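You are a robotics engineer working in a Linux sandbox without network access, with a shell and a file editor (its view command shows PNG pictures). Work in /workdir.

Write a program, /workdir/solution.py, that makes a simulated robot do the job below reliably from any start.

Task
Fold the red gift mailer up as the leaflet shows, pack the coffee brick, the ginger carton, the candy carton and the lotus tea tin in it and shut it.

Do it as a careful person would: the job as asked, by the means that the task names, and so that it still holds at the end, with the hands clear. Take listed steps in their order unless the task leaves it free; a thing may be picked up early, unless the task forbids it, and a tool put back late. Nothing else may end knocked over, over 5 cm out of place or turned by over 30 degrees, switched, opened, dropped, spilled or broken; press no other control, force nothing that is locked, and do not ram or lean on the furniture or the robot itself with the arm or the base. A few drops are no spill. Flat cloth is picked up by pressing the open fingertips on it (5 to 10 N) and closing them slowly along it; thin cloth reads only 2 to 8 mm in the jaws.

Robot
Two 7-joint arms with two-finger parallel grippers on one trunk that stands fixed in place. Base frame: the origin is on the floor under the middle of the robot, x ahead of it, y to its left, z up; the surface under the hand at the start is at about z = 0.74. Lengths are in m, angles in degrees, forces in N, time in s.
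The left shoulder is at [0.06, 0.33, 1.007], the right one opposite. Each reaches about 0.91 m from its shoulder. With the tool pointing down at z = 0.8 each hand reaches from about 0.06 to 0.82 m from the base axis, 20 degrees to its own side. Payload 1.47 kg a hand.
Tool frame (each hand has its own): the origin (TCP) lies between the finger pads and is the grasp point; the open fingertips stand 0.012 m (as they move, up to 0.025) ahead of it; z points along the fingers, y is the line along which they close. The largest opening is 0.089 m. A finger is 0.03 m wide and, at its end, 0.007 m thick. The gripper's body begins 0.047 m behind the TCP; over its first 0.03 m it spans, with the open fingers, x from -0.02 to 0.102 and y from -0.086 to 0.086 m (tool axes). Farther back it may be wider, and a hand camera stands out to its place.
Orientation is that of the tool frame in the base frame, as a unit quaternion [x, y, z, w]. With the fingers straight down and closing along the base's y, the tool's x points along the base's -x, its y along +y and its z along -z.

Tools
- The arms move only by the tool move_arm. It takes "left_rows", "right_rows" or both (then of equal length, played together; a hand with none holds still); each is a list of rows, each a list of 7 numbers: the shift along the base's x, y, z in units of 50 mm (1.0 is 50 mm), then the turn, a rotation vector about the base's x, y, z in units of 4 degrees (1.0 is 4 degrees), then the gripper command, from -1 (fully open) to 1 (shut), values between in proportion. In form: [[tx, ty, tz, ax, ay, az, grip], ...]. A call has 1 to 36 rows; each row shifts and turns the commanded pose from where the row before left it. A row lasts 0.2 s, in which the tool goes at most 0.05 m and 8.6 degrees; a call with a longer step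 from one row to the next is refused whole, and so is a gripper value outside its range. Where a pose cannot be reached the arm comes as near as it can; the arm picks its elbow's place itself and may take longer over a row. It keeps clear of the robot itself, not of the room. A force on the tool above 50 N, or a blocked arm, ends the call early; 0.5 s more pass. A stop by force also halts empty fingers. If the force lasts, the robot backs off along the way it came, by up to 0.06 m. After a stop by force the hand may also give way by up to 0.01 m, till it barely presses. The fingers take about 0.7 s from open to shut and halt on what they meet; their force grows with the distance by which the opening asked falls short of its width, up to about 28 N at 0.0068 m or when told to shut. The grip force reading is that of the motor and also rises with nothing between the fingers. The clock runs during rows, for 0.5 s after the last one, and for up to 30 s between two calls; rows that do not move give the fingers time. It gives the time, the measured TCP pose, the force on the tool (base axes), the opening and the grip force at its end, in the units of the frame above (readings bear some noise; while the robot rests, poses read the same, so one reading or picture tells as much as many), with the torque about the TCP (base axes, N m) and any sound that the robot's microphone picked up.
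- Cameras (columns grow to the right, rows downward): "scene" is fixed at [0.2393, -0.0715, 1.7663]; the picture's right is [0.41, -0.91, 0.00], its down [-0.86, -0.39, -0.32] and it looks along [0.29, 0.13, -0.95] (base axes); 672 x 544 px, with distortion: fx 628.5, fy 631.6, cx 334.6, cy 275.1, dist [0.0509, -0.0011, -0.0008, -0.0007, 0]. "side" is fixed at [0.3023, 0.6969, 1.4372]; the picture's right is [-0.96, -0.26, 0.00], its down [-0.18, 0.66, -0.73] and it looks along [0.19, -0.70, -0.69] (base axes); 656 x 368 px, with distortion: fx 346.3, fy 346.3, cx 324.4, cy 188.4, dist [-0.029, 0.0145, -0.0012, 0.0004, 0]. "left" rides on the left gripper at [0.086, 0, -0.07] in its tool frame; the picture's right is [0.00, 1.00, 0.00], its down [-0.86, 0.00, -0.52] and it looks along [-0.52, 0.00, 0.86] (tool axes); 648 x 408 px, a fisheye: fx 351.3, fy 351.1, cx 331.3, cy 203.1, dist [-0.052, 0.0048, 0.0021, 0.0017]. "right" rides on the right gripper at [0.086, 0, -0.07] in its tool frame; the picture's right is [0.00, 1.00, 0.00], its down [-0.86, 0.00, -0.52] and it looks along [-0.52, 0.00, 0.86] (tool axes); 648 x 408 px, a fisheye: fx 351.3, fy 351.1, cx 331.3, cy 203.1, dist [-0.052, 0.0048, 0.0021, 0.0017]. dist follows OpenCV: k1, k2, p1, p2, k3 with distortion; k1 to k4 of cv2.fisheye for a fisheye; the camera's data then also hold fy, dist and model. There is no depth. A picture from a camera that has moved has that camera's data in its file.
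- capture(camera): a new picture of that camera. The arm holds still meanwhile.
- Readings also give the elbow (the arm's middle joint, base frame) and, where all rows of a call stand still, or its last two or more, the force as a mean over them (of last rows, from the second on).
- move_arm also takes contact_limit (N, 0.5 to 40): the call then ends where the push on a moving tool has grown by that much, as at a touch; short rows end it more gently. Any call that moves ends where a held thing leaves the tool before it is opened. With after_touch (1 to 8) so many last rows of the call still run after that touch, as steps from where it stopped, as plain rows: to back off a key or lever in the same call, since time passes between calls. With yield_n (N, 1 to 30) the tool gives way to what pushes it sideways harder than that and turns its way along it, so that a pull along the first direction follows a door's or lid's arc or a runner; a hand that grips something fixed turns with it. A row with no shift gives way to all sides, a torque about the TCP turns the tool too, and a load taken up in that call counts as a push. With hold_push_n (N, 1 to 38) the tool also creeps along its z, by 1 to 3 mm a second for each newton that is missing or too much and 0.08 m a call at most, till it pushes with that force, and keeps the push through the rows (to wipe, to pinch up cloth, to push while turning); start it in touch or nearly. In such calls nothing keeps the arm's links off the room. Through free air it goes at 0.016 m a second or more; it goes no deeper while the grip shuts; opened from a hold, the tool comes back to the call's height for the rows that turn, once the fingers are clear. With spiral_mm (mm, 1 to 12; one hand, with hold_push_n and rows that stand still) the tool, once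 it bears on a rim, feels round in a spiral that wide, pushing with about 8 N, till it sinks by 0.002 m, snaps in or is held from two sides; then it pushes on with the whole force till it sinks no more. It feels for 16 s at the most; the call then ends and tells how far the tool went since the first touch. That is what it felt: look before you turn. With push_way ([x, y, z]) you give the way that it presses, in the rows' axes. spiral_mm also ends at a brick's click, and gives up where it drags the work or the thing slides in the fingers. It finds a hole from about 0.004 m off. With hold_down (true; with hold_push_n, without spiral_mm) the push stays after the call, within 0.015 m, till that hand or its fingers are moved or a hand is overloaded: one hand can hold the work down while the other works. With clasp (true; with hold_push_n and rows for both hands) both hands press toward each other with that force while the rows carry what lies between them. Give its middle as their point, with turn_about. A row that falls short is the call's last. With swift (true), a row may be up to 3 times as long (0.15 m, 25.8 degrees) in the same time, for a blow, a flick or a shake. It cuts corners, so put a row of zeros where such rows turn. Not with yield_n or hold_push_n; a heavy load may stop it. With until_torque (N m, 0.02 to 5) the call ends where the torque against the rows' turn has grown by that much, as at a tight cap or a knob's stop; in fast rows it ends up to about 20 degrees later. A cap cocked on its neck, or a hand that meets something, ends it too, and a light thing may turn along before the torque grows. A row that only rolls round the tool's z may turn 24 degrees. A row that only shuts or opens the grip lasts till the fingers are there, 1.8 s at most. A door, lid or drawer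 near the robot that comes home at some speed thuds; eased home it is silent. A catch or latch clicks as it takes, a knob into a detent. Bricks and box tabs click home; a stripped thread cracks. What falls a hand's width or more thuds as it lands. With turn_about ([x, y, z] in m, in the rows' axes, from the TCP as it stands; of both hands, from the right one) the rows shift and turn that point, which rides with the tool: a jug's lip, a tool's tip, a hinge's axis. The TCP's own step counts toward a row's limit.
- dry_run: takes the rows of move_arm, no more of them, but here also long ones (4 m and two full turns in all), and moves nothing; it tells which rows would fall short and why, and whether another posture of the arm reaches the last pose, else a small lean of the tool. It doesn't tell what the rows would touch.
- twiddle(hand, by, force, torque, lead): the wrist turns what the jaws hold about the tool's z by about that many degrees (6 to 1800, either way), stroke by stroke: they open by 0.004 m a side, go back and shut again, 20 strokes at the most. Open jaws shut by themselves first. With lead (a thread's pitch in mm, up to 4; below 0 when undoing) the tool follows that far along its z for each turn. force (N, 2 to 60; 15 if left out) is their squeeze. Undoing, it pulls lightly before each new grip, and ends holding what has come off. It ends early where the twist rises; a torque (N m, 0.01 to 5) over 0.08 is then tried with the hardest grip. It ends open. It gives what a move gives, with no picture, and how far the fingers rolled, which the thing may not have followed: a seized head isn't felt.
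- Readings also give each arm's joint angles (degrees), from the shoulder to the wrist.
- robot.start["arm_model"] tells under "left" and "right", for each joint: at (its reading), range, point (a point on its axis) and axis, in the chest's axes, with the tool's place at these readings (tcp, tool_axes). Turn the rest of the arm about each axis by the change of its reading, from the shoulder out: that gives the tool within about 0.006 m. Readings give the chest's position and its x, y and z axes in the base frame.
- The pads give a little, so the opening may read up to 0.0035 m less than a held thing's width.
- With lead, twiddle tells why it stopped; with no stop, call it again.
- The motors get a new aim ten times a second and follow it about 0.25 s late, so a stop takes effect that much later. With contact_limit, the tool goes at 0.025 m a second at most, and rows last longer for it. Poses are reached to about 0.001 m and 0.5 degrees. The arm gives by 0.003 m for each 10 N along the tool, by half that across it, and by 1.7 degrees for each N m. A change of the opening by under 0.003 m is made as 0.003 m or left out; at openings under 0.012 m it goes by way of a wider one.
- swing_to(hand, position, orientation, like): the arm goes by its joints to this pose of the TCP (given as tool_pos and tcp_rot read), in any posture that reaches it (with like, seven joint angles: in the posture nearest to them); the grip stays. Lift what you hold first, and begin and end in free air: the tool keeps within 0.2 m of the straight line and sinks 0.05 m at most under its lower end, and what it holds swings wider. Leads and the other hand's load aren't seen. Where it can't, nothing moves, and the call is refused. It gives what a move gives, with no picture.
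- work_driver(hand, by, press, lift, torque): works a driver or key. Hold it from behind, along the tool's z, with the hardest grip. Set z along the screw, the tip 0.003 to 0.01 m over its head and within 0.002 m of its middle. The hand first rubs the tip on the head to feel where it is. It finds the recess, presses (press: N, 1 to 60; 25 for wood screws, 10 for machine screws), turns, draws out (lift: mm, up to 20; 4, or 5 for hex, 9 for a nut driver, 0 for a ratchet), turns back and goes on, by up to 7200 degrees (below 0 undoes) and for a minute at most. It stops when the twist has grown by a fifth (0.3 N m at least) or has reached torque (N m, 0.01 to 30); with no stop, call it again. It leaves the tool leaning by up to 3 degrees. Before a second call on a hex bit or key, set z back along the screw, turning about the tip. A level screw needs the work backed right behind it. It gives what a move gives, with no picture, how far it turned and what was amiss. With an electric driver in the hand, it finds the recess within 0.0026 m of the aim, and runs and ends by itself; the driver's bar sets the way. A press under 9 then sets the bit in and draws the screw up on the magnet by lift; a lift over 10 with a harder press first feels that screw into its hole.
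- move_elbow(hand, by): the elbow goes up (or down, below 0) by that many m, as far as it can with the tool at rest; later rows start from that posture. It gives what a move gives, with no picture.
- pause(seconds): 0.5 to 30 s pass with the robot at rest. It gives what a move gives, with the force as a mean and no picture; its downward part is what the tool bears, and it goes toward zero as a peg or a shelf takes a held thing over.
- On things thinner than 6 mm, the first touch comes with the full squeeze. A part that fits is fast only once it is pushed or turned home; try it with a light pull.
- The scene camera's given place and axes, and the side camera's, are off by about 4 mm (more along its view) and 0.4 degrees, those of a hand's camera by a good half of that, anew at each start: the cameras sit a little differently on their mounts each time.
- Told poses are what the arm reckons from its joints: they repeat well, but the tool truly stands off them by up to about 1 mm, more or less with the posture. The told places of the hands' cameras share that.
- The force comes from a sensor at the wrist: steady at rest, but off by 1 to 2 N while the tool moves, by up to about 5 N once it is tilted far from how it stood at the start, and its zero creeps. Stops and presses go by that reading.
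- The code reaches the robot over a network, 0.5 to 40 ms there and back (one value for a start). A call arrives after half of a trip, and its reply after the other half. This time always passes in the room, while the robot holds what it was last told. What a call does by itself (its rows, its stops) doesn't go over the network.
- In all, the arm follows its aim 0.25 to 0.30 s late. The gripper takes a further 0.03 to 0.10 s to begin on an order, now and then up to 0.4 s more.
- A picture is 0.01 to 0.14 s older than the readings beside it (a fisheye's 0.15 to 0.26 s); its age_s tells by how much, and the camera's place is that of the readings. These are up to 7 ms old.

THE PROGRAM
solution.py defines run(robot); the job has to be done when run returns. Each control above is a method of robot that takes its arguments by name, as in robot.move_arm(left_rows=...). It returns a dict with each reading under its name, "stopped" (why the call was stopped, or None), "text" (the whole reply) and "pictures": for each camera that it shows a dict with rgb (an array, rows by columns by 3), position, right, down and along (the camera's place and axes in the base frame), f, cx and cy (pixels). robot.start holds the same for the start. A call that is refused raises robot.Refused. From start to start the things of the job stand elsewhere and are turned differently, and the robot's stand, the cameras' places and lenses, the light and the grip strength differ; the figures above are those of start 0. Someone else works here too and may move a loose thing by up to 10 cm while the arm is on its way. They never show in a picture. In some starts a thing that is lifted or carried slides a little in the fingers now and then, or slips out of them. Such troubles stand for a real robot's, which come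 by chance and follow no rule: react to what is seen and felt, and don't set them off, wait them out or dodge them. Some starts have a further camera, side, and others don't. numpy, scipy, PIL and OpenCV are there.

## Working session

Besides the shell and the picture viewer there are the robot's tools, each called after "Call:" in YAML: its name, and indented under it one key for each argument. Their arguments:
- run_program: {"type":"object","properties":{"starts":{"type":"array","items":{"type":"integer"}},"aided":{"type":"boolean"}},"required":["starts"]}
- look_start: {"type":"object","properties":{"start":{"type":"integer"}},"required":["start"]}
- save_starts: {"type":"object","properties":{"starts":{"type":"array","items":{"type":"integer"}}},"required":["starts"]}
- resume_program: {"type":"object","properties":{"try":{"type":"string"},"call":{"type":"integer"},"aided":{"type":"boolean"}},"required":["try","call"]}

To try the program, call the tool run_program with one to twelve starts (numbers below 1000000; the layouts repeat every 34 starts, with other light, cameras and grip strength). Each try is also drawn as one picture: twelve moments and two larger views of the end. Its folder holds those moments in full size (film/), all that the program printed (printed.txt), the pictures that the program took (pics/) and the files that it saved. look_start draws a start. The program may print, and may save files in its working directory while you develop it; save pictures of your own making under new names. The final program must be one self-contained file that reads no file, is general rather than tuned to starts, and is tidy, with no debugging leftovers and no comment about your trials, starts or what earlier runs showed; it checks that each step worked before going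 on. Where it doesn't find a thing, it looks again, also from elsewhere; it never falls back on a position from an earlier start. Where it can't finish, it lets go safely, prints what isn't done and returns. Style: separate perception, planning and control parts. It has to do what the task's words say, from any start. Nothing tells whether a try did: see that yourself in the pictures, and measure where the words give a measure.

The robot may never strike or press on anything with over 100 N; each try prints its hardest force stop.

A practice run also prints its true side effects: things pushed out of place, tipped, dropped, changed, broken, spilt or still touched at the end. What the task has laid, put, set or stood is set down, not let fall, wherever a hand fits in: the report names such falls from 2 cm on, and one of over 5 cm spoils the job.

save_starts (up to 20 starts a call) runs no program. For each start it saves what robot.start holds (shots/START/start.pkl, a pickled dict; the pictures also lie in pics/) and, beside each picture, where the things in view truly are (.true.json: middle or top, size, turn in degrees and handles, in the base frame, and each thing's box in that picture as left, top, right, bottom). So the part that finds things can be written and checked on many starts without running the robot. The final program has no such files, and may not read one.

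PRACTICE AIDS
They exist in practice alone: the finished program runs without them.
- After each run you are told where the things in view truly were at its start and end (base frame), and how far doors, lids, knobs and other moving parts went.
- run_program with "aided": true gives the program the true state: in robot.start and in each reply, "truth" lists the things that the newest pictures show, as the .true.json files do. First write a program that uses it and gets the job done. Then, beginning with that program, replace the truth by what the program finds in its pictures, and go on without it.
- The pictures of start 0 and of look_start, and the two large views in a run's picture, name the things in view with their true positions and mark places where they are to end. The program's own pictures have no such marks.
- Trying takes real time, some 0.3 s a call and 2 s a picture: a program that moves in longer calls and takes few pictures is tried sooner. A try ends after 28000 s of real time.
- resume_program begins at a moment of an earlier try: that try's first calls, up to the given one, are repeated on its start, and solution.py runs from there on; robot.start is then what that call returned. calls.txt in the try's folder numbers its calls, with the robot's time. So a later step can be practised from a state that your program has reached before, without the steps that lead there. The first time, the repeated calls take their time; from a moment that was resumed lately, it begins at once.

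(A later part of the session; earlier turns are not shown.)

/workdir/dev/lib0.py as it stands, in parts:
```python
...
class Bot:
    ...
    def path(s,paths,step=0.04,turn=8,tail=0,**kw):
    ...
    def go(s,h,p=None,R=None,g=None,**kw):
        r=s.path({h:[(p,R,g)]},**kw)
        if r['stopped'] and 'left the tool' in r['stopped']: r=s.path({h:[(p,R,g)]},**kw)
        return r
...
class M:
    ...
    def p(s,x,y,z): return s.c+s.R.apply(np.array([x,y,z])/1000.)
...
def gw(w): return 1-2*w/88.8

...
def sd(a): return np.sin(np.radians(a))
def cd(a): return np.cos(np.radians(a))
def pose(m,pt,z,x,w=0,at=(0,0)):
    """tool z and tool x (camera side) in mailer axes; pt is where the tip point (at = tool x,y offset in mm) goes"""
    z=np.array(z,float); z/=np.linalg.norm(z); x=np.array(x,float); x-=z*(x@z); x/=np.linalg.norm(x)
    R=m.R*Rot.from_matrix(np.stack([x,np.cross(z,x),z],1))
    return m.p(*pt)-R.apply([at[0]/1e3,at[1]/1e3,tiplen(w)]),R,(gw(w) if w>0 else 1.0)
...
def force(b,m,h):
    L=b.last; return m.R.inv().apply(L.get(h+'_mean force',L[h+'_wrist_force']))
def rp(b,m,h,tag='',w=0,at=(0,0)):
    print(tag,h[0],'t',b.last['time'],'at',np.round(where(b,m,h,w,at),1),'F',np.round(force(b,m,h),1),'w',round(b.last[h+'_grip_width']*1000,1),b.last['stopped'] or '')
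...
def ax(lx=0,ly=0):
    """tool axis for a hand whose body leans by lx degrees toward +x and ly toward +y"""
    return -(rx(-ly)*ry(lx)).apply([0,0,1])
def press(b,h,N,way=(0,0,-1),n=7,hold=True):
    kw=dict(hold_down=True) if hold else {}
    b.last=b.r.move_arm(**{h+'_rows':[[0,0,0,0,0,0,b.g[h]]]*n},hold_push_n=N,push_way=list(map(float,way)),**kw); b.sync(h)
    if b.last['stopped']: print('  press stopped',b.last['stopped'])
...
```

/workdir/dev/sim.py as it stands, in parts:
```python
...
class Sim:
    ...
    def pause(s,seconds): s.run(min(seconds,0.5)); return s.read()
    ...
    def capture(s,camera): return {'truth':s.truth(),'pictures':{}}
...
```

Call:
run_program:
  starts: [0]
  aided: true

```text
start 0: the program ran to its end; ended at 43 s after 36 calls; force stops 0; side effects: tet box right front ear is still touched; picture: runs/021_start0/film.png
truly, at the start (base frame, m): red gift mailer middle [0.429, 0.037, 0.741], turned -93.0 degrees; coffee brick middle [0.416, 0.361, 0.753], turned -22.0 degrees; red gift mailer inside top [0.433, 0.037, 0.743], turned -93.0 degrees; ginger carton middle [0.571, 0.282, 0.752], turned -132.0 degrees; candy carton middle [0.409, -0.353, 0.751], turned 60.0 degrees; lotus tea tin middle [0.6, -0.232, 0.753], turned 126.0 degrees; red gift mailer right inner wall middle [0.419, -0.161, 0.741], turned to 0.0 degrees (shut 90.0, open 0.0); red gift mailer right wall top middle [0.421, -0.129, 0.741], turned to 0.0 degrees (shut 90.0, open 0.0); red gift mailer right outer wall middle [0.422, -0.096, 0.741], turned to -0.0 degrees (shut 90.0, open 0.0); red gift mailer right front ear middle [0.334, -0.086, 0.741], turned to -0.0 degrees (shut 90.0, open 0.0); red gift mailer right back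 ear middle [0.511, -0.094, 0.741], turned to 0.0 degrees (shut 90.0, open 0.0); red gift mailer left wall top middle [0.437, 0.202, 0.741], turned to 0.0 degrees (shut 90.0, open 0.0); red gift mailer left inner wall middle [0.438, 0.235, 0.741], turned to 0.0 degrees (shut 90.0, open 0.0); red gift mailer left outer wall middle [0.435, 0.17, 0.741], turned to -0.0 degrees (shut 90.0, open 0.0); red gift mailer left front ear middle [0.346, 0.168, 0.741], turned to -0.0 degrees (shut 90.0, open 0.0); red gift mailer left back ear middle [0.524, 0.159, 0.741], turned to 0.0 degrees (shut 90.0, open 0.0)
truly, at the end (base frame, m): red gift mailer middle [0.43, 0.036, 0.75], turned -93.0 degrees; coffee brick middle [0.416, 0.361, 0.753], turned -22.0 degrees; red gift mailer inside top [0.434, 0.036, 0.752], turned -93.0 degrees; ginger carton middle [0.571, 0.282, 0.752], turned -132.0 degrees; candy carton middle [0.409, -0.353, 0.751], turned 60.0 degrees; lotus tea tin middle [0.6, -0.232, 0.753], turned 126.0 degrees; red gift mailer right front ear middle [0.337, -0.074, 0.764], turned to 54.7 degrees (shut 90.0, open 0.0); red gift mailer front wall middle [0.341, 0.041, 0.743], turned to 10.1 degrees (shut 90.0, open 0.0); red gift mailer right outer wall middle [0.423, -0.096, 0.751], turned to 0.7 degrees (shut 90.0, open 0.0); red gift mailer right wall top middle [0.421, -0.129, 0.751], turned to -0.0 degrees (shut 90.0, open 0.0); red gift mailer left front ear middle [0.349, 0.168, 0.743], turned to 0.0 degrees (shut 90.0, open 0.0); red gift mailer right inner wall middle [0.42, -0.161, 0.751], turned to -0.0 degrees (shut 90.0, open 0.0); red gift mailer left outer wall middle [0.437, 0.169, 0.75], turned to 0.0 degrees (shut 90.0, open 0.0); red gift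 mailer left wall top middle [0.439, 0.202, 0.75], turned to 0.0 degrees (shut 90.0, open 0.0); red gift mailer right back ear middle [0.511, -0.095, 0.763], turned to 0.0 degrees (shut 90.0, open 0.0); red gift mailer left inner wall middle [0.44, 0.234, 0.75], turned to -0.0 degrees (shut 90.0, open 0.0)
truly, parts that move: red gift mailer right inner wall turns from 90 (shut) to 0 (open) degrees: 0 at the start, 0 to 0 on the way, -0 at the end; red gift mailer right wall top turns from 90 (shut) to 0 (open) degrees: 0 at the start, 0 to 0 on the way, -0 at the end; red gift mailer right outer wall turns from 90 (shut) to 0 (open) degrees: -0 at the start, -0 to 0.7 on the way, 0.7 at the end; red gift mailer right front ear turns from 90 (shut) to 0 (open) degrees: -0 at the start, -0 to 54.7 on the way, 54.7 at the end; red gift mailer right back ear turns from 90 (shut) to 0 (open) degrees: 0 at the start, 0 to 0 on the way, 0 at the end; red gift mailer left wall top turns from 90 (shut) to 0 (open) degrees: 0 at the start, 0 to 0 on the way, 0 at the end; red gift mailer left inner wall turns from 90 (shut) to 0 (open) degrees: 0 at the start, 0 to 0 on the way, -0 at the end; red gift mailer left outer wall turns from 90 (shut) to 0 (open) degrees: -0 at the start, -0 to -0 on the way, 0 at the end
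[0.429 0.037 0.74 ]
   joints [25.3, -3.5, 11.3, 154.6, 46.3, 24.3, -8.2] [99.0, -5.9, -60.7, 152.5, -4.4, 28.0, -134.9]
hold l t 8.3 at [-46.  -85.6   1.7] F [-2.5 -4.9 15.1] w 0.0 
down r t 9.5 at [161.8 -86.3   1.4] F [-0.1 -0.   0.1] w 60.0 
down r t 10.6 at [161.6 -86.4   0.6] F [-0.1 -0.   0. ] w 60.0 
down r t 11.8 at [161.5 -86.5   0.4] F [ 0.2 -1.6  3.9] w 60.5 
in r t 12.9 at [160.8 -86.5   0.2] F [ 2.2 -2.8  6.4] w 60.8 
in r t 14.0 at [160.6 -86.3   0.2] F [ 3.3 -3.5  8.2] w 61.1 
in r t 15.2 at [157.4 -85.8   0.5] F [ 1.4 -1.7  6.1] w 60.8 
in r t 16.3 at [157.2 -85.8   0.4] F [ 2.6 -1.1  6.6] w 60.8 
in r t 17.4 at [156.4 -85.6   0.1] F [ 4.4 -1.9  8. ] w 61.1 
in r t 18.6 at [155.2 -85.8   0.3] F [ 4.2 -0.4  4.7] w 61.1 
in r t 19.7 at [155.  -85.8   0.1] F [ 6.4 -0.6  6.2] w 61.6 
edge [154.9803 -85.7924   0.1136] pre 3.480267477471415
arc r t 22.1 at [153.7 -85.7  12. ] F [6.4 1.  0.8] w 61.1 
  STATE arc ([0.429, 0.037, 0.742], -93.0, 0) F=-0 Ro=0 Rt=-0 Ri=-0 Lo=0 Lt=-0 Li=-0 rf=12 lf=0 rb=0
arc r t 24.4 at [149.  -85.8  24.4] F [7.7 0.1 2.6] w 61.6 
  STATE arc ([0.429, 0.037, 0.742], -93.0, 0) F=-0 Ro=0 Rt=-0 Ri=-0 Lo=0 Lt=-0 Li=-0 rf=25 lf=0 rb=0
arc r t 26.8 at [141.6 -85.5  35.3] F [9.8 0.  6.6] w 62.1 
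  STATE arc ([0.429, 0.037, 0.742], -93.0, 0) F=-0 B=-0 Ro=0 Rt=-0 Ri=-0 Lo=0 Lt=-0 Li=-0 rf=38 lf=0
hold l t 26.8 at [-46.2 -85.1   1.7] F [-3.8 -4.  16.5] w 0.0 
  STATE free ([0.429, 0.037, 0.742], -93.0, 0) F=-0 B=-0 Ro=0 Rt=-0 Ri=-0 Lo=0 Lt=-0 Li=-0 rf=14 lf=0
ramp r t 32.2 at [117.6 -86.8   5.1] F [ 0.  -0.4 -0.5] w 40.0 
pinch r t 34.7 at [107.1 -89.9  12.1] F [-0.9  0.5  0.2] w 2.9 
  STATE pinch ([0.43, 0.037, 0.742], -93.0, 0) F=-0 Ro=0 Rt=-0 Ri=-0 Lo=0 Lt=-0 Li=-0 rf=55 lf=0 rb=0
wall r t 38.0 at [107.3 -82.4  23.3] F [ 0.1 -0.8  3.2] w 3.2 
  STATE wall ([0.43, 0.037, 0.741], -93.0, 0) F=23 Ro=0 Rt=-0 Ri=-0 Lo=0 Lt=-0 Li=-0 rf=54 lf=0 rb=0
[0.0, -0.29, 0.03]
wall r t 40.1 at [107.7 -72.   31.1] F [ 1.3 -0.4  7.3] w 3.2 
  STATE wall ([0.429, 0.037, 0.741], -92.0, 0) F=48 Ro=0 Rt=-0 Ri=-0 Lo=0 Lt=0 Li=-0 rf=54 lf=0 rb=0
[0.15, -0.15, 0.15]
back r t 42.7 at [107.1 -88.8  13.4] F [-0.4  0.9  1.9] w 2.9 
  STATE seesaw ([0.43, 0.036, 0.75], -93.0, 8) F=10 Ro=1 Rt=-0 Ri=-0 Lo=0 Lt=0 Li=-0 rf=55 lf=0 rb=0
   joints [24.8, -6.3, 11.3, 154.6, 42.4, 26.9, -4.2] [124.6, -35.6, -105.8, 163.3, -5.7, -3.2, -158.1]
```

```bash
cd /workdir; tail -12 runs/021_start0/calls.txt; cat > dev/e3.py <<'E'
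def pushpose(m,x,th,al,depth=18):
    L=58.5; d=np.array([-cd(th),sd(th)]); n=np.array([-sd(th),-cd(th)])
    if th<90-al: t=np.array([-60.5,1.35])+L*d+1.35*n+depth*np.array([sd(al),-cd(al)])
    else: t=np.array([-60.5,1.35])+(L-depth)*d+1.35*n
    return pose(m,[x,t[0],max(t[1],14)],ax(0,-al),[0,-1,0],0,(-15,0))
def F(b,tag):
    for c in('side','scene','right'):
        T={t['name']:t for t in b.r.capture(camera=c)['truth']}
        if 'red gift mailer front wall' in T: print('   ',tag,'F',T['red gift mailer front wall']['now'],T.get('red gift mailer',{}).get('centre'),T.get('red gift mailer',{}).get('tilt'),'t',b.last['time']); return
def run(robot):
    b=Bot(robot); m=M([0.429,0.037],-92.5); b.g['right']=1
    b.go('right',g=gw(50),tail=3); b.go('right',b.p['right']+b.R['right'].apply([0,0,-0.06])); F(b,'released from 48')
    H=lambda z: pose(m,[-20,35,z],ax(-10,20),[0,1,0],0,(15,0))
    b.path({'left':[H(70),H(6)],'right':[(*pose(m,[30,-150,90],ax(0,-15),[0,-1,0],0,(-15,0)),),pose(m,[30,-135,20],ax(0,-15),[0,-1,0],0,(-15,0))]})
    press(b,'left',25,n=10)
    last=15
    for top,wait in((48,10),(70,0),(90,0),(90,10),(110,0),(130,0)):
        b.path({'right':[pushpose(m,30,t,15) for t in np.arange(last,top+.1,(top-last)/8)]},tail=2); rp(b,m,'right','push',0,(-15,0)); F(b,'bent')
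        if wait: b.last=robot.pause(seconds=wait); rp(b,m,'right','waited',0,(-15,0))
        last=top*0.3
        b.path({'right':[pushpose(m,30,t,15) for t in np.linspace(top,last,5)[1:]]},tail=2); F(b,'free')
    b.last=robot.pause(seconds=20); F(b,'later')
E
cat dev/lib0.py dev/e3.py > solution.py
```

```text
25 30.2 s move_arm
26 32.2 s move_arm
27 33.1 s move_arm
28 34.7 s move_arm
29 34.7 s capture
30 35.8 s move_arm
31 38.0 s move_arm
32 38.0 s capture
33 40.1 s move_arm
34 40.1 s capture
35 42.7 s move_arm
36 42.7 s capture
```

```bash
cd /workdir && ls dev && cat dev/lib0.py && echo ------- && cat dev/e3.py
```

```text
blank.npy
e1.py
e2.py
e3.py
geo.py
go.py
lib0.py
m1.py
m2.py
sim.py
summ.py
t1.py
import numpy as np, time
from scipy.spatial.transform import Rotation as Rot
np.set_printoptions(precision=4,suppress=True,linewidth=200)
DOWN=Rot.from_quat([0,1,0,0])
def rz(a): return Rot.from_euler('z',a,degrees=True)
def rx(a): return Rot.from_euler('x',a,degrees=True)
def ry(a): return Rot.from_euler('y',a,degrees=True)
class Bot:
    def __init__(s,robot):
        s.r=robot; s.last=robot.start
        s.p={h:np.array(s.last[h+'_tool_pos']) for h in('left','right')}
        s.R={h:Rot.from_quat(s.last[h+'_tcp_rot']) for h in('left','right')}
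        s.g={h:(1-2*s.last[h+'_grip_width']/0.0888) if s.last[h+'_grip_width']>0.004 else 1.0 for h in('left','right')}
        s.g={h:float(np.clip(v,-1,1)) for h,v in s.g.items()}
    def sync(s,h):
        s.p[h]=np.array(s.last[h+'_tool_pos']); s.R[h]=Rot.from_quat(s.last[h+'_tcp_rot'])
    def path(s,paths,step=0.04,turn=8,tail=0,**kw):
        n=len(next(iter(paths.values())))
        rows={h:[] for h in paths}
        for i in range(n):
            seg={}
            k=1
            for h,pl in paths.items():
                p,R,g=pl[i]
                p=s.p[h] if p is None else np.array(p,float); R=s.R[h] if R is None else R; g=s.g[h] if g is None else g
                dp=p-s.p[h]; dr=np.degrees((R*s.R[h].inv()).as_rotvec())
                k=max(k,int(np.ceil(np.linalg.norm(dp)/step)),int(np.ceil(np.linalg.norm(dr)/turn)))
                seg[h]=(dp,dr,g); s.p[h],s.R[h],s.g[h]=p,R,g
            for h,(dp,dr,g) in seg.items():
                rows[h]+=[[*map(float,dp/k/0.05),*map(float,dr/k/4),float(g)]]*k
        for h in rows: rows[h]+=[[0,0,0,0,0,0,float(s.g[h])]]*tail
        N=len(next(iter(rows.values())))
        for a in range(0,N,36):
            s.last=s.r.move_arm(**{h+'_rows':rows[h][a:a+36] for h in rows},**kw)
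            if s.last['stopped']:
                print('  stopped:',s.last['stopped'])
                for h in rows: s.sync(h)
                break
        return s.last
    def go(s,h,p=None,R=None,g=None,**kw):
        r=s.path({h:[(p,R,g)]},**kw)
        if r['stopped'] and 'left the tool' in r['stopped']: r=s.path({h:[(p,R,g)]},**kw)
        return r
    def show(s,h,tag=''):
        L=s.last
        print(tag,h,'t',L['time'],'pos',np.array(L[h+'_tool_pos']),'err',(np.array(L[h+'_tool_pos'])-s.p[h])*1000,'F',L[h+'_wrist_force'],'T',L[h+'_torque'],'w',L[h+'_grip_width'],L[h+'_finger_force'])
def frame(z,y):
    z=np.array(z,float);z/=np.linalg.norm(z);y=np.array(y,float);y-=z*(y@z);y/=np.linalg.norm(y)
    return Rot.from_matrix(np.stack([np.cross(y,z),y,z],1))
TIP=0.0246
class M:
    def __init__(s,c,yaw): s.c=np.array([c[0],c[1],0.74]); s.R=rz(yaw)
    def p(s,x,y,z): return s.c+s.R.apply(np.array([x,y,z])/1000.)
    def tool(s,tip,z,y,tiplen=TIP):
        R=s.R*frame(z,y); return s.p(*tip)-R.apply([0,0,tiplen]),R
SH={'front wall':'F','back wall':'B','lid':'L','tuck flap':'T','right outer wall':'Ro','right wall top':'Rt','right inner wall':'Ri','left outer wall':'Lo','left wall top':'Lt','left inner wall':'Li','right front ear':'rf','left front ear':'lf','right back ear':'rb','left back ear':'lb','right lid wing':'rw','left lid wing':'lw'}
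def state(b,cams=('side',),tag=''):
    T={}
    for c in cams:
        r=b.r.capture(camera=c)
        for t in r.get('truth',[]): T[t['name']]=t
    m=T.get('red gift mailer')
    print('  STATE',tag,(m['centre'],m['yaw'],m['tilt']) if m else None,' '.join(f"{v}={T['red gift mailer '+k]['now']:.0f}" for k,v in SH.items() if 'red gift mailer '+k in T))
    return T
def tipm(b,m,h,tiplen=TIP):
    p=np.array(b.last[h+'_tool_pos'])+Rot.from_quat(b.last[h+'_tcp_rot']).apply([0,0,tiplen])
    return m.R.inv().apply(p-m.c)*1000
def rep(b,m,h,tag=''):
    L=b.last; F=L.get(h+'_mean force',L[h+'_wrist_force'])
    print(tag,h[0],'t',L['time'],'tip',np.round(tipm(b,m,h),1),'F',np.round(m.R.inv().apply(F),2),L['stopped'] or '')
def tiplen(w): return (np.sqrt(55**2-(w/2-9)**2)-29.65)/1000
def gw(w): return 1-2*w/88.8

def findm(b,cams=('scene','side','left','right')):
    for c in cams:
        t=[t for t in b.r.capture(camera=c)['truth'] if t['name']=='red gift mailer']
        if t: return M(t[0]['centre'],t[0]['yaw'])
def sd(a): return np.sin(np.radians(a))
def cd(a): return np.cos(np.radians(a))
def pose(m,pt,z,x,w=0,at=(0,0)):
    """tool z and tool x (camera side) in mailer axes; pt is where the tip point (at = tool x,y offset in mm) goes"""
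    z=np.array(z,float); z/=np.linalg.norm(z); x=np.array(x,float); x-=z*(x@z); x/=np.linalg.norm(x)
    R=m.R*Rot.from_matrix(np.stack([x,np.cross(z,x),z],1))
    return m.p(*pt)-R.apply([at[0]/1e3,at[1]/1e3,tiplen(w)]),R,(gw(w) if w>0 else 1.0)
def where(b,m,h,w=0,at=(0,0)):
    L=b.last; p=np.array(L[h+'_tool_pos'])+Rot.from_quat(L[h+'_tcp_rot']).apply([at[0]/1e3,at[1]/1e3,tiplen(w)])
    return m.R.inv().apply(p-m.c)*1000
def force(b,m,h):
    L=b.last; return m.R.inv().apply(L.get(h+'_mean force',L[h+'_wrist_force']))
def rp(b,m,h,tag='',w=0,at=(0,0)):
    print(tag,h[0],'t',b.last['time'],'at',np.round(where(b,m,h,w,at),1),'F',np.round(force(b,m,h),1),'w',round(b.last[h+'_grip_width']*1000,1),b.last['stopped'] or '')
def outward(b):
    """both cameras to the outside, by way of inward and forward"""
    for k in range(3):
        rows={h:[[0,0,0,0,0,s*22.5/4,b.g[h]]]*4 for h,s in(('left',1),('right',-1))} if k else None
        if k==0:
            b.path({h:[([0.40,s*0.27,1.0],DOWN,None)] for h,s in(('left',1),('right',-1))})
    b.last=b.r.move_arm(**{h+'_rows':[[0,0,0,0,0,s*22.5/4,b.g[h]]]*12 for h,s in(('left',1),('right',-1))})
    for h,s in(('left',1),('right',-1)): b.R[h]=rz(270*s)*b.R[h]
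def note(b,tag,cams=('side',)):
    if type(b.r).__name__=='Sim': b.r.note(tag)
    else: return state(b,cams,tag)
def joints(b): print('   joints',b.last['left_joint angles'],b.last['right_joint angles'])
def ax(lx=0,ly=0):
    """tool axis for a hand whose body leans by lx degrees toward +x and ly toward +y"""
    return -(rx(-ly)*ry(lx)).apply([0,0,1])
def press(b,h,N,way=(0,0,-1),n=7,hold=True):
    kw=dict(hold_down=True) if hold else {}
    b.last=b.r.move_arm(**{h+'_rows':[[0,0,0,0,0,0,b.g[h]]]*n},hold_push_n=N,push_way=list(map(float,way)),**kw); b.sync(h)
    if b.last['stopped']: print('  press stopped',b.last['stopped'])
def roll(b,h,deg):
    n=int(np.ceil(abs(deg)/22.5)); v=b.R[h].apply([0,0,1])*deg/n/4
    b.last=b.r.move_arm(**{h+'_rows':[[0,0,0,*map(float,v),b.g[h]]]*n}); b.R[h]=b.R[h]*rz(deg)
def issim(b): return type(b.r).__name__=='Sim'
def dry(b,h,poses):
    p,R=b.p[h],b.R[h]; rows=[]
    for q,Q,g in poses:
        rows.append([*map(float,(q-p)/0.05),*map(float,np.degrees((Q*R.inv()).as_rotvec())/4),float(g)]); p,R=q,Q
    return b.r.dry_run(**{h+'_rows':rows})['text']
-------
def pushpose(m,x,th,al,depth=18):
    L=58.5; d=np.array([-cd(th),sd(th)]); n=np.array([-sd(th),-cd(th)])
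    if th<90-al: t=np.array([-60.5,1.35])+L*d+1.35*n+depth*np.array([sd(al),-cd(al)])
    else: t=np.array([-60.5,1.35])+(L-depth)*d+1.35*n
    return pose(m,[x,t[0],max(t[1],14)],ax(0,-al),[0,-1,0],0,(-15,0))
def F(b,tag):
    for c in('side','scene','right'):
        T={t['name']:t for t in b.r.capture(camera=c)['truth']}
        if 'red gift mailer front wall' in T: print('   ',tag,'F',T['red gift mailer front wall']['now'],T.get('red gift mailer',{}).get('centre'),T.get('red gift mailer',{}).get('tilt'),'t',b.last['time']); return
def run(robot):
    b=Bot(robot); m=M([0.429,0.037],-92.5); b.g['right']=1
    b.go('right',g=gw(50),tail=3); b.go('right',b.p['right']+b.R['right'].apply([0,0,-0.06])); F(b,'released from 48')
    H=lambda z: pose(m,[-20,35,z],ax(-10,20),[0,1,0],0,(15,0))
    b.path({'left':[H(70),H(6)],'right':[(*pose(m,[30,-150,90],ax(0,-15),[0,-1,0],0,(-15,0)),),pose(m,[30,-135,20],ax(0,-15),[0,-1,0],0,(-15,0))]})
    press(b,'left',25,n=10)
    last=15
    for top,wait in((48,10),(70,0),(90,0),(90,10),(110,0),(130,0)):
        b.path({'right':[pushpose(m,30,t,15) for t in np.arange(last,top+.1,(top-last)/8)]},tail=2); rp(b,m,'right','push',0,(-15,0)); F(b,'bent')
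        if wait: b.last=robot.pause(seconds=wait); rp(b,m,'right','waited',0,(-15,0))
        last=top*0.3
        b.path({'right':[pushpose(m,30,t,15) for t in np.linspace(top,last,5)[1:]]},tail=2); F(b,'free')
    b.last=robot.pause(seconds=20); F(b,'later')
```

```bash
cd /workdir && cat dev/e2.py && echo ---- && cat runs/021_start0/calls.txt | cut -c1-150 | head -60
```

```text
def about(m,P,axis,pt,deg):
    """pose P turned about the mailer's axis through pt"""
    Q=Rot.from_rotvec(m.R.apply(axis)*np.radians(deg)); c=m.p(*pt)
    return c+Q.apply(P[0]-c),Q*P[1],P[2]
def ear_lift(b,m,R=5.5):
    W=60; AT=(0,-W/2); Y=-86
    def P(x,z,a=4,w=W): return pose(m,[x,Y,z],ax(a,0),[0,-1,0],w,(0,-w/2))
    H=lambda z: pose(m,[-45,Y,z],ax(-20,0),[0,1,0],0,(0,-4.4))
    if not issim(b): roll(b,'left',-170)
    b.path({'left':[H(40)],'right':[P(162,40)]},tail=1); joints(b)
    b.path({'left':[H(5)],'right':[P(162,2)]},step=0.01,tail=1)
    press(b,'left',16,n=8); rp(b,m,'left','hold',0,(0,-4.4))
    if not issim(b):
        f0=force(b,m,'right'); z=2
        while force(b,m,'right')[2]-f0[2]<0.6 and z>-3:
            z-=0.8; b.go('right',*P(162,z),tail=2); rp(b,m,'right','down',W,AT)
        x=162
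        while (force(b,m,'right')-f0)[0]<R and x>140:
            x-=1.5; b.go('right',*P(x,z),step=0.002,tail=2); rp(b,m,'right','in',W,AT)
        e=where(b,m,'right',W,AT); pre=e[0]-x; print('edge',e,'pre',pre)
        for t0 in (0,14,28):
            b.path({'right':[P(e[0]-56.5*(1-cd(t))-pre*cd(t),z+(e[2]-z)*min(1,t/10)+(56.5-pre)*sd(t),4+t/4) for t in np.arange(t0+2,t0+14.1,2)]},tail=2); rp(b,m,'right','arc',W,AT); note(b,'arc',('scene',))
        rp(b,m,'left','hold',0,(0,-4.4))
        b.go('right',*P(165,36,14),step=0.01,tail=1); note(b,'free',('scene',))
    A=35
    b.go('right',*P(165,12,A,40)); b.go('right',*P(163,5,A,40),step=0.005)
    G=lambda w: pose(m,[100+13*sd(A),Y-3,1.35+13*cd(A)],ax(A,0),[0,-1,0],0,(0,0))[:2]+(gw(w),)
    b.go('right',*P(118,5,A,40),step=0.008,tail=1); rp(b,m,'right','ramp',40,(0,-20))
    b.go('right',*G(14),step=0.004); b.go('right',g=1,tail=3); rp(b,m,'right','pinch'); note(b,'pinch',('scene',))
    b.go('left',*H(60),step=0.02)
    for t0 in (0,24):
        b.path({'right':[about(m,G(0),[-1,0,0],[0,-60.5,1.35],t) for t in np.arange(t0+4,t0+24.1,4)]},tail=2); rp(b,m,'right','wall'); T=note(b,'wall',('scene',)); print(b.last['right_torque'])
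    b.path({'right':[about(m,G(0),[-1,0,0],[0,-60.5,1.35],t) for t in np.arange(44,1,-6)]},tail=2); rp(b,m,'right','back'); note(b,'seesaw',('side',)); joints(b)
def run(robot):
    b=Bot(robot); m=M([0.45,0],-90) if issim(b) else findm(b); print(m.c)
    ear_lift(b,m)
----
1 0.1 s capture
2 2.3 s move_arm
3 4.6 s move_arm
4 6.2 s move_arm
5 8.3 s move_arm
6 9.5 s move_arm
7 10.6 s move_arm
8 11.8 s move_arm
9 12.9 s move_arm
10 14.0 s move_arm
11 15.2 s move_arm
12 16.3 s move_arm
13 17.4 s move_arm
14 18.6 s move_arm
15 19.7 s move_arm
16 22.1 s move_arm
17 22.1 s capture
18 24.4 s move_arm
19 24.4 s capture
20 26.8 s move_arm
21 26.8 s capture
22 28.1 s move_arm
23 28.1 s capture
24 29.3 s move_arm
25 30.2 s move_arm
26 32.2 s move_arm
27 33.1 s move_arm
28 34.7 s move_arm
29 34.7 s capture
30 35.8 s move_arm
31 38.0 s move_arm
32 38.0 s capture
33 40.1 s move_arm
34 40.1 s capture
35 42.7 s move_arm
36 42.7 s capture
```

Call:
resume_program:
  try: "021_start0"
  call: 33
  aided: true

```text
start 0: the program ran to its end; ended at 117 s after 33 calls; force stops 0; side effects: tet box is still touched; picture: runs/022_start0/film.png
truly, at the start (base frame, m): red gift mailer middle [0.429, 0.037, 0.741], turned -93.0 degrees; coffee brick middle [0.416, 0.361, 0.753], turned -22.0 degrees; red gift mailer inside top [0.433, 0.037, 0.743], turned -93.0 degrees; ginger carton middle [0.571, 0.282, 0.752], turned -132.0 degrees; candy carton middle [0.409, -0.353, 0.751], turned 60.0 degrees; lotus tea tin middle [0.6, -0.232, 0.753], turned 126.0 degrees; red gift mailer right inner wall middle [0.419, -0.161, 0.741], turned to 0.0 degrees (shut 90.0, open 0.0); red gift mailer right wall top middle [0.421, -0.129, 0.741], turned to 0.0 degrees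 (shut 90.0, open 0.0); red gift mailer right outer wall middle [0.422, -0.096, 0.741], turned to -0.0 degrees (shut 90.0, open 0.0); red gift mailer right front ear middle [0.334, -0.086, 0.741], turned to -0.0 degrees (shut 90.0, open 0.0); red gift mailer right back ear middle [0.511, -0.094, 0.741], turned to 0.0 degrees (shut 90.0, open 0.0); red gift mailer left wall top middle [0.437, 0.202, 0.741], turned to 0.0 degrees (shut 90.0, open 0.0); red gift mailer left inner wall middle [0.438, 0.235, 0.741], turned to 0.0 degrees (shut 90.0, open 0.0); red gift mailer left outer wall middle [0.435, 0.17, 0.741], turned to -0.0 degrees (shut 90.0, open 0.0); red gift mailer left front ear middle [0.346, 0.168, 0.741], turned to -0.0 degrees (shut 90.0, open 0.0); red gift mailer left back ear middle [0.524, 0.159, 0.741], turned to 0.0 degrees (shut 90.0, open 0.0)
truly, at the end (base frame, m): red gift mailer middle [0.448, 0.045, 0.741], turned -91.0 degrees; coffee brick middle [0.416, 0.361, 0.753], turned -22.0 degrees; red gift mailer inside top [0.452, 0.045, 0.743], turned -91.0 degrees; ginger carton middle [0.571, 0.282, 0.752], turned -132.0 degrees; candy carton middle [0.409, -0.353, 0.751], turned 60.0 degrees; lotus tea tin middle [0.6, -0.232, 0.753], turned 126.0 degrees; red gift mailer front wall middle [0.36, 0.046, 0.751], turned to 19.6 degrees (shut 90.0, open 0.0); red gift mailer back wall middle [0.538, 0.043, 0.741], turned to -0.0 degrees (shut 90.0, open 0.0); red gift mailer right front ear middle [0.363, -0.077, 0.763], turned to 29.1 degrees (shut 90.0, open 0.0); red gift mailer left outer wall middle [0.45, 0.178, 0.742], turned to 0.0 degrees (shut 90.0, open 0.0); red gift mailer left back ear middle [0.538, 0.17, 0.742], turned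 to 0.2 degrees (shut 90.0, open 0.0); red gift mailer left front ear middle [0.363, 0.173, 0.751], turned to 0.0 degrees (shut 90.0, open 0.0); red gift mailer right outer wall middle [0.445, -0.088, 0.742], turned to 0.0 degrees (shut 90.0, open 0.0); red gift mailer left wall top middle [0.45, 0.21, 0.742], turned to 0.0 degrees (shut 90.0, open 0.0); red gift mailer right back ear middle [0.534, -0.084, 0.742], turned to 0.0 degrees (shut 90.0, open 0.0); red gift mailer lid middle [0.626, 0.042, 0.742], turned to 0.0 degrees (shut 90.0, open 0.0)
truly, parts that move: red gift mailer right inner wall turns from 90 (shut) to 0 (open) degrees: 0 at the start, 0 to 0 on the way, -0 at the end; red gift mailer right wall top turns from 90 (shut) to 0 (open) degrees: 0 at the start, 0 to 0 on the way, -0 at the end; red gift mailer right outer wall turns from 90 (shut) to 0 (open) degrees: -0 at the start, -0 to -0 on the way, 0 at the end; red gift mailer right front ear turns from 90 (shut) to 0 (open) degrees: -0 at the start, -0 to 54.7 on the way, 29.1 at the end; red gift mailer right back ear turns from 90 (shut) to 0 (open) degrees: 0 at the start, 0 to 0 on the way, 0 at the end; red gift mailer left wall top turns from 90 (shut) to 0 (open) degrees: 0 at the start, 0 to 0 on the way, 0 at the end; red gift mailer left inner wall turns from 90 (shut) to 0 (open) degrees: 0 at the start, 0 to 0 on the way, 0 at the end; red gift mailer left outer wall turns from 90 (shut) to 0 (open) degrees: -0 at the start, -0 to -0 on the way, 0 at the end
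    released from 48 F 21.6 [0.445, 0.046, 0.742] 0 t 43.2
push r t 51.2 at [ 29.5 -96.2  24.9] F [-0.  -0.5  0.1] w 0.0 
    bent F 21.7 [0.447, 0.045, 0.741] 0 t 51.2
waited r t 61.8 at [ 29.6 -96.3  24.8] F [-0.  -0.3  0. ] w 0.0 
    free F 20.3 [0.447, 0.045, 0.741] 0 t 63.5
push r t 66.3 at [ 29.6 -77.6  37.4] F [-0.  -0.3  0. ] w 0.0 
    bent F 20.3 [0.447, 0.045, 0.741] 0 t 66.3
    free F 20.3 [0.447, 0.045, 0.741] 0 t 68.0
push r t 70.8 at [ 30.1 -62.5  40.1] F [ 0.1 -0.2  0. ] w 0.0 
    bent F 21.6 [0.447, 0.045, 0.741] 0 t 70.8
    free F 20.6 [0.447, 0.045, 0.741] 0 t 72.5
push r t 75.3 at [ 29.5 -62.4  40. ] F [ 0.1 -0.2  0.1] w 0.0 
    bent F 21.3 [0.447, 0.045, 0.741] 0 t 75.3
waited r t 85.8 at [ 29.5 -62.5  40.1] F [ 0.  -0.3  0.2] w 0.0 
    free F 20.8 [0.447, 0.045, 0.741] 0 t 87.5
push r t 90.3 at [ 29.3 -48.5  38. ] F [-0.1 -0.2 -0. ] w 0.0 
    bent F 20.8 [0.447, 0.045, 0.741] 0 t 90.3
    free F 19.6 [0.447, 0.045, 0.741] 0 t 92.0
push r t 94.8 at [ 30.1 -36.1  31.3] F [-0.1 -0.1  0.1] w 0.0 
    bent F 19.6 [0.447, 0.045, 0.741] 0 t 94.8
    free F 19.6 [0.447, 0.045, 0.741] 0 t 96.5
    later F 19.6 [0.448, 0.045, 0.741] 0 t 117.0
```

```bash
cd /workdir && sed -i 's/m=M(\[0.429,0.037\],-92.5)/m=M([0.447,0.045],-91)/; s/pose(m,\[30,-135,20\]/pose(m,[30,-135,8]/; s/last=15$/last=17/; s/max(t\[1\],14)/max(t[1],8)/' dev/e3.py && cat dev/lib0.py dev/e3.py > solution.py
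```

```text
(no output)
```

Call:
resume_program:
  try: "021_start0"
  call: 33
  aided: true

```text
start 0: the program ran to its end; ended at 119 s after 33 calls; force stops 1, the hardest at 50 N; side effects: tet box is still touched; picture: runs/023_start0/film.png
truly, at the start (base frame, m): red gift mailer middle [0.429, 0.037, 0.741], turned -93.0 degrees; coffee brick middle [0.416, 0.361, 0.753], turned -22.0 degrees; red gift mailer inside top [0.433, 0.037, 0.743], turned -93.0 degrees; ginger carton middle [0.571, 0.282, 0.752], turned -132.0 degrees; candy carton middle [0.409, -0.353, 0.751], turned 60.0 degrees; lotus tea tin middle [0.6, -0.232, 0.753], turned 126.0 degrees; red gift mailer right inner wall middle [0.419, -0.161, 0.741], turned to 0.0 degrees (shut 90.0, open 0.0); red gift mailer right wall top middle [0.421, -0.129, 0.741], turned to 0.0 degrees (shut 90.0, open 0.0); red gift mailer right outer wall middle [0.422, -0.096, 0.741], turned to -0.0 degrees (shut 90.0, open 0.0); red gift mailer right front ear middle [0.334, -0.086, 0.741], turned to -0.0 degrees (shut 90.0, open 0.0); red gift mailer right back ear middle [0.511, -0.094, 0.741], turned to 0.0 degrees (shut 90.0, open 0.0); red gift mailer left wall top middle [0.437, 0.202, 0.741], turned to 0.0 degrees (shut 90.0, open 0.0); red gift mailer left inner wall middle [0.438, 0.235, 0.741], turned to 0.0 degrees (shut 90.0, open 0.0); red gift mailer left outer wall middle [0.435, 0.17, 0.741], turned to -0.0 degrees (shut 90.0, open 0.0); red gift mailer left front ear middle [0.346, 0.168, 0.741], turned to -0.0 degrees (shut 90.0, open 0.0); red gift mailer left back ear middle [0.524, 0.159, 0.741], turned to 0.0 degrees (shut 90.0, open 0.0)
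truly, at the end (base frame, m): red gift mailer middle [0.46, 0.042, 0.741], turned -87.0 degrees; coffee brick middle [0.416, 0.361, 0.753], turned -22.0 degrees; red gift mailer inside top [0.464, 0.042, 0.743], turned -87.0 degrees; ginger carton middle [0.571, 0.282, 0.752], turned -132.0 degrees; candy carton middle [0.409, -0.353, 0.751], turned 60.0 degrees; lotus tea tin middle [0.6, -0.232, 0.753], turned 126.0 degrees; red gift mailer front wall middle [0.382, 0.038, 0.765], turned to 52.5 degrees (shut 90.0, open 0.0); red gift mailer back wall middle [0.55, 0.048, 0.742], turned to 0.0 degrees (shut 90.0, open 0.0); red gift mailer left outer wall middle [0.452, 0.175, 0.742], turned to 0.3 degrees (shut 90.0, open 0.0); red gift mailer left back ear middle [0.541, 0.174, 0.742], turned to 0.2 degrees (shut 90.0, open 0.0); red gift mailer right front ear middle [0.4, -0.085, 0.772], turned to 28.5 degrees (shut 90.0, open 0.0); red gift mailer left wall top middle [0.45, 0.208, 0.742], turned to 0.0 degrees (shut 90.0, open 0.0); red gift mailer left front ear middle [0.375, 0.164, 0.764], turned to 0.0 degrees (shut 90.0, open 0.0); red gift mailer lid middle [0.638, 0.053, 0.742], turned to -0.0 degrees (shut 90.0, open 0.0); red gift mailer right outer wall middle [0.468, -0.091, 0.741], turned to -0.0 degrees (shut 90.0, open 0.0); red gift mailer right back ear middle [0.556, -0.079, 0.742], turned to 0.0 degrees (shut 90.0, open 0.0)
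truly, parts that move: red gift mailer right inner wall turns from 90 (shut) to 0 (open) degrees: 0 at the start, 0 to 0 on the way, -0 at the end; red gift mailer right wall top turns from 90 (shut) to 0 (open) degrees: 0 at the start, 0 to 0 on the way, -0 at the end; red gift mailer right outer wall turns from 90 (shut) to 0 (open) degrees: -0 at the start, -1 to -0 on the way, -0 at the end; red gift mailer right front ear turns from 90 (shut) to 0 (open) degrees: -0 at the start, -0 to 54.2 on the way, 28.5 at the end; red gift mailer right back ear turns from 90 (shut) to 0 (open) degrees: 0 at the start, 0 to 0 on the way, 0 at the end; red gift mailer left wall top turns from 90 (shut) to 0 (open) degrees: 0 at the start, 0 to 0 on the way, 0 at the end; red gift mailer left inner wall turns from 90 (shut) to 0 (open) degrees: 0 at the start, 0 to 0 on the way, 0 at the end; red gift mailer left outer wall turns from 90 (shut) to 0 (open) degrees: -0 at the start, -0 to 0.4 on the way, 0.3 at the end
    released from 48 F 21.6 [0.445, 0.046, 0.742] 0 t 43.2
  stopped: stopped in row 12 (right hand): the force on the tool passed its limit at 50 N (the readings are from after the stop); the commanded pose is now the measured one
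push r t 52.3 at [ 29.7 -96.9  25.2] F [-0.1 -3.8 -0.5] w 0.0 
    bent F 41.4 [0.451, 0.044, 0.741] 0 t 52.3
waited r t 62.8 at [ 29.9 -96.8  25.1] F [-0.7 -3.2 -0.7] w 0.0 
    free F 21.5 [0.452, 0.044, 0.741] 0 t 64.5
push r t 67.3 at [ 29.  -80.3  38.1] F [-0.1 -5.7  1.5] w 0.0 
    bent F 62.1 [0.452, 0.044, 0.741] 0 t 67.3
    free F 29.0 [0.452, 0.044, 0.741] 0 t 69.0
push r t 71.8 at [ 29.6 -64.1  41.5] F [ 0.3 -5.6  0.8] w 0.0 
    bent F 79.2 [0.452, 0.044, 0.741] 0 t 71.8
    free F 38.2 [0.452, 0.044, 0.741] 0 t 73.5
push r t 76.3 at [ 29.3 -64.7  42. ] F [ 0.8 -5.2  1. ] w 0.0 
    bent F 78.6 [0.452, 0.044, 0.741] 0 t 76.3
waited r t 86.8 at [ 29.8 -64.   41.2] F [ 0.2 -4.5  0.2] w 0.0 
    free F 44.0 [0.453, 0.044, 0.741] 0 t 88.6
push r t 91.8 at [ 27.9 -51.8  41. ] F [ 0.7 -8.5  4.6] w 0.0 
    bent F 94.6 [0.453, 0.044, 0.741] 0 t 91.8
    free F 49.3 [0.453, 0.044, 0.741] 0 t 93.6
push r t 96.9 at [ 29.3 -43.1  35.5] F [  4.8 -17.6  11.2] w 0.0 
    bent F 96.4 [0.46, 0.043, 0.742] 0 t 96.9
    free F 52.5 [0.46, 0.042, 0.741] 0 t 98.7
    later F 52.5 [0.46, 0.042, 0.741] 0 t 119.2
```

```bash
cd /workdir && cat > dev/e4.py <<'EOF'
def pushpose(m,x,th,al,depth=18):
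    L=58.5; d=np.array([-cd(th),sd(th)]); n=np.array([-sd(th),-cd(th)])
    if th<90-al: t=np.array([-60.5,1.35])+L*d+1.35*n+depth*np.array([sd(al),-cd(al)])
    else: t=np.array([-60.5,1.35])+(L-depth)*d+1.35*n
    return pose(m,[x,t[0],max(t[1],8)],ax(0,-al),[0,-1,0],0,(-15,0))
def F(b,tag):
    for c in('side','scene','right'):
        T={t['name']:t for t in b.r.capture(camera=c)['truth']}
        if 'red gift mailer front wall' in T: print('   ',tag,'F',T['red gift mailer front wall']['now'],T.get('red gift mailer',{}).get('centre'),T.get('red gift mailer',{}).get('tilt'),'t',b.last['time']); return
def run(robot):
    b=Bot(robot); m=M([0.447,0.045],-91); b.g['right']=1
    b.go('right',g=gw(50),tail=3); b.go('right',b.p['right']+b.R['right'].apply([0,0,-0.06])); F(b,'released from 48')
    H=lambda z: pose(m,[-20,35,z],ax(-10,20),[0,1,0],0,(15,0))
    b.path({'left':[H(70),H(6)],'right':[(*pose(m,[30,-150,90],ax(0,-25),[0,-1,0],0,(-15,0)),),pose(m,[30,-135,8],ax(0,-25),[0,-1,0],0,(-15,0))]})
    press(b,'left',25,n=10)
    last=17
    for top,waits in((94,(1,2,4,8,15,30,30,30)),):
        b.path({'right':[pushpose(m,30,t,25) for t in np.arange(last,top+.1,(top-last)/8)]},tail=2); rp(b,m,'right','push',0,(-15,0)); F(b,'bent')
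        for w in waits:
            t0=time.time(); b.last=robot.pause(seconds=w); print('   ',w,'t',b.last['time'],np.round(force(b,m,'right'),2),round(time.time()-t0,1))
        F(b,'bent')
        last=top*0.3
        b.path({'right':[pushpose(m,30,t,25) for t in np.linspace(top,last,5)[1:]]},tail=2); F(b,'free')
    b.last=robot.pause(seconds=30); F(b,'later')
EOF
cat dev/lib0.py dev/e4.py > solution.py
```

```text
(no output)
```

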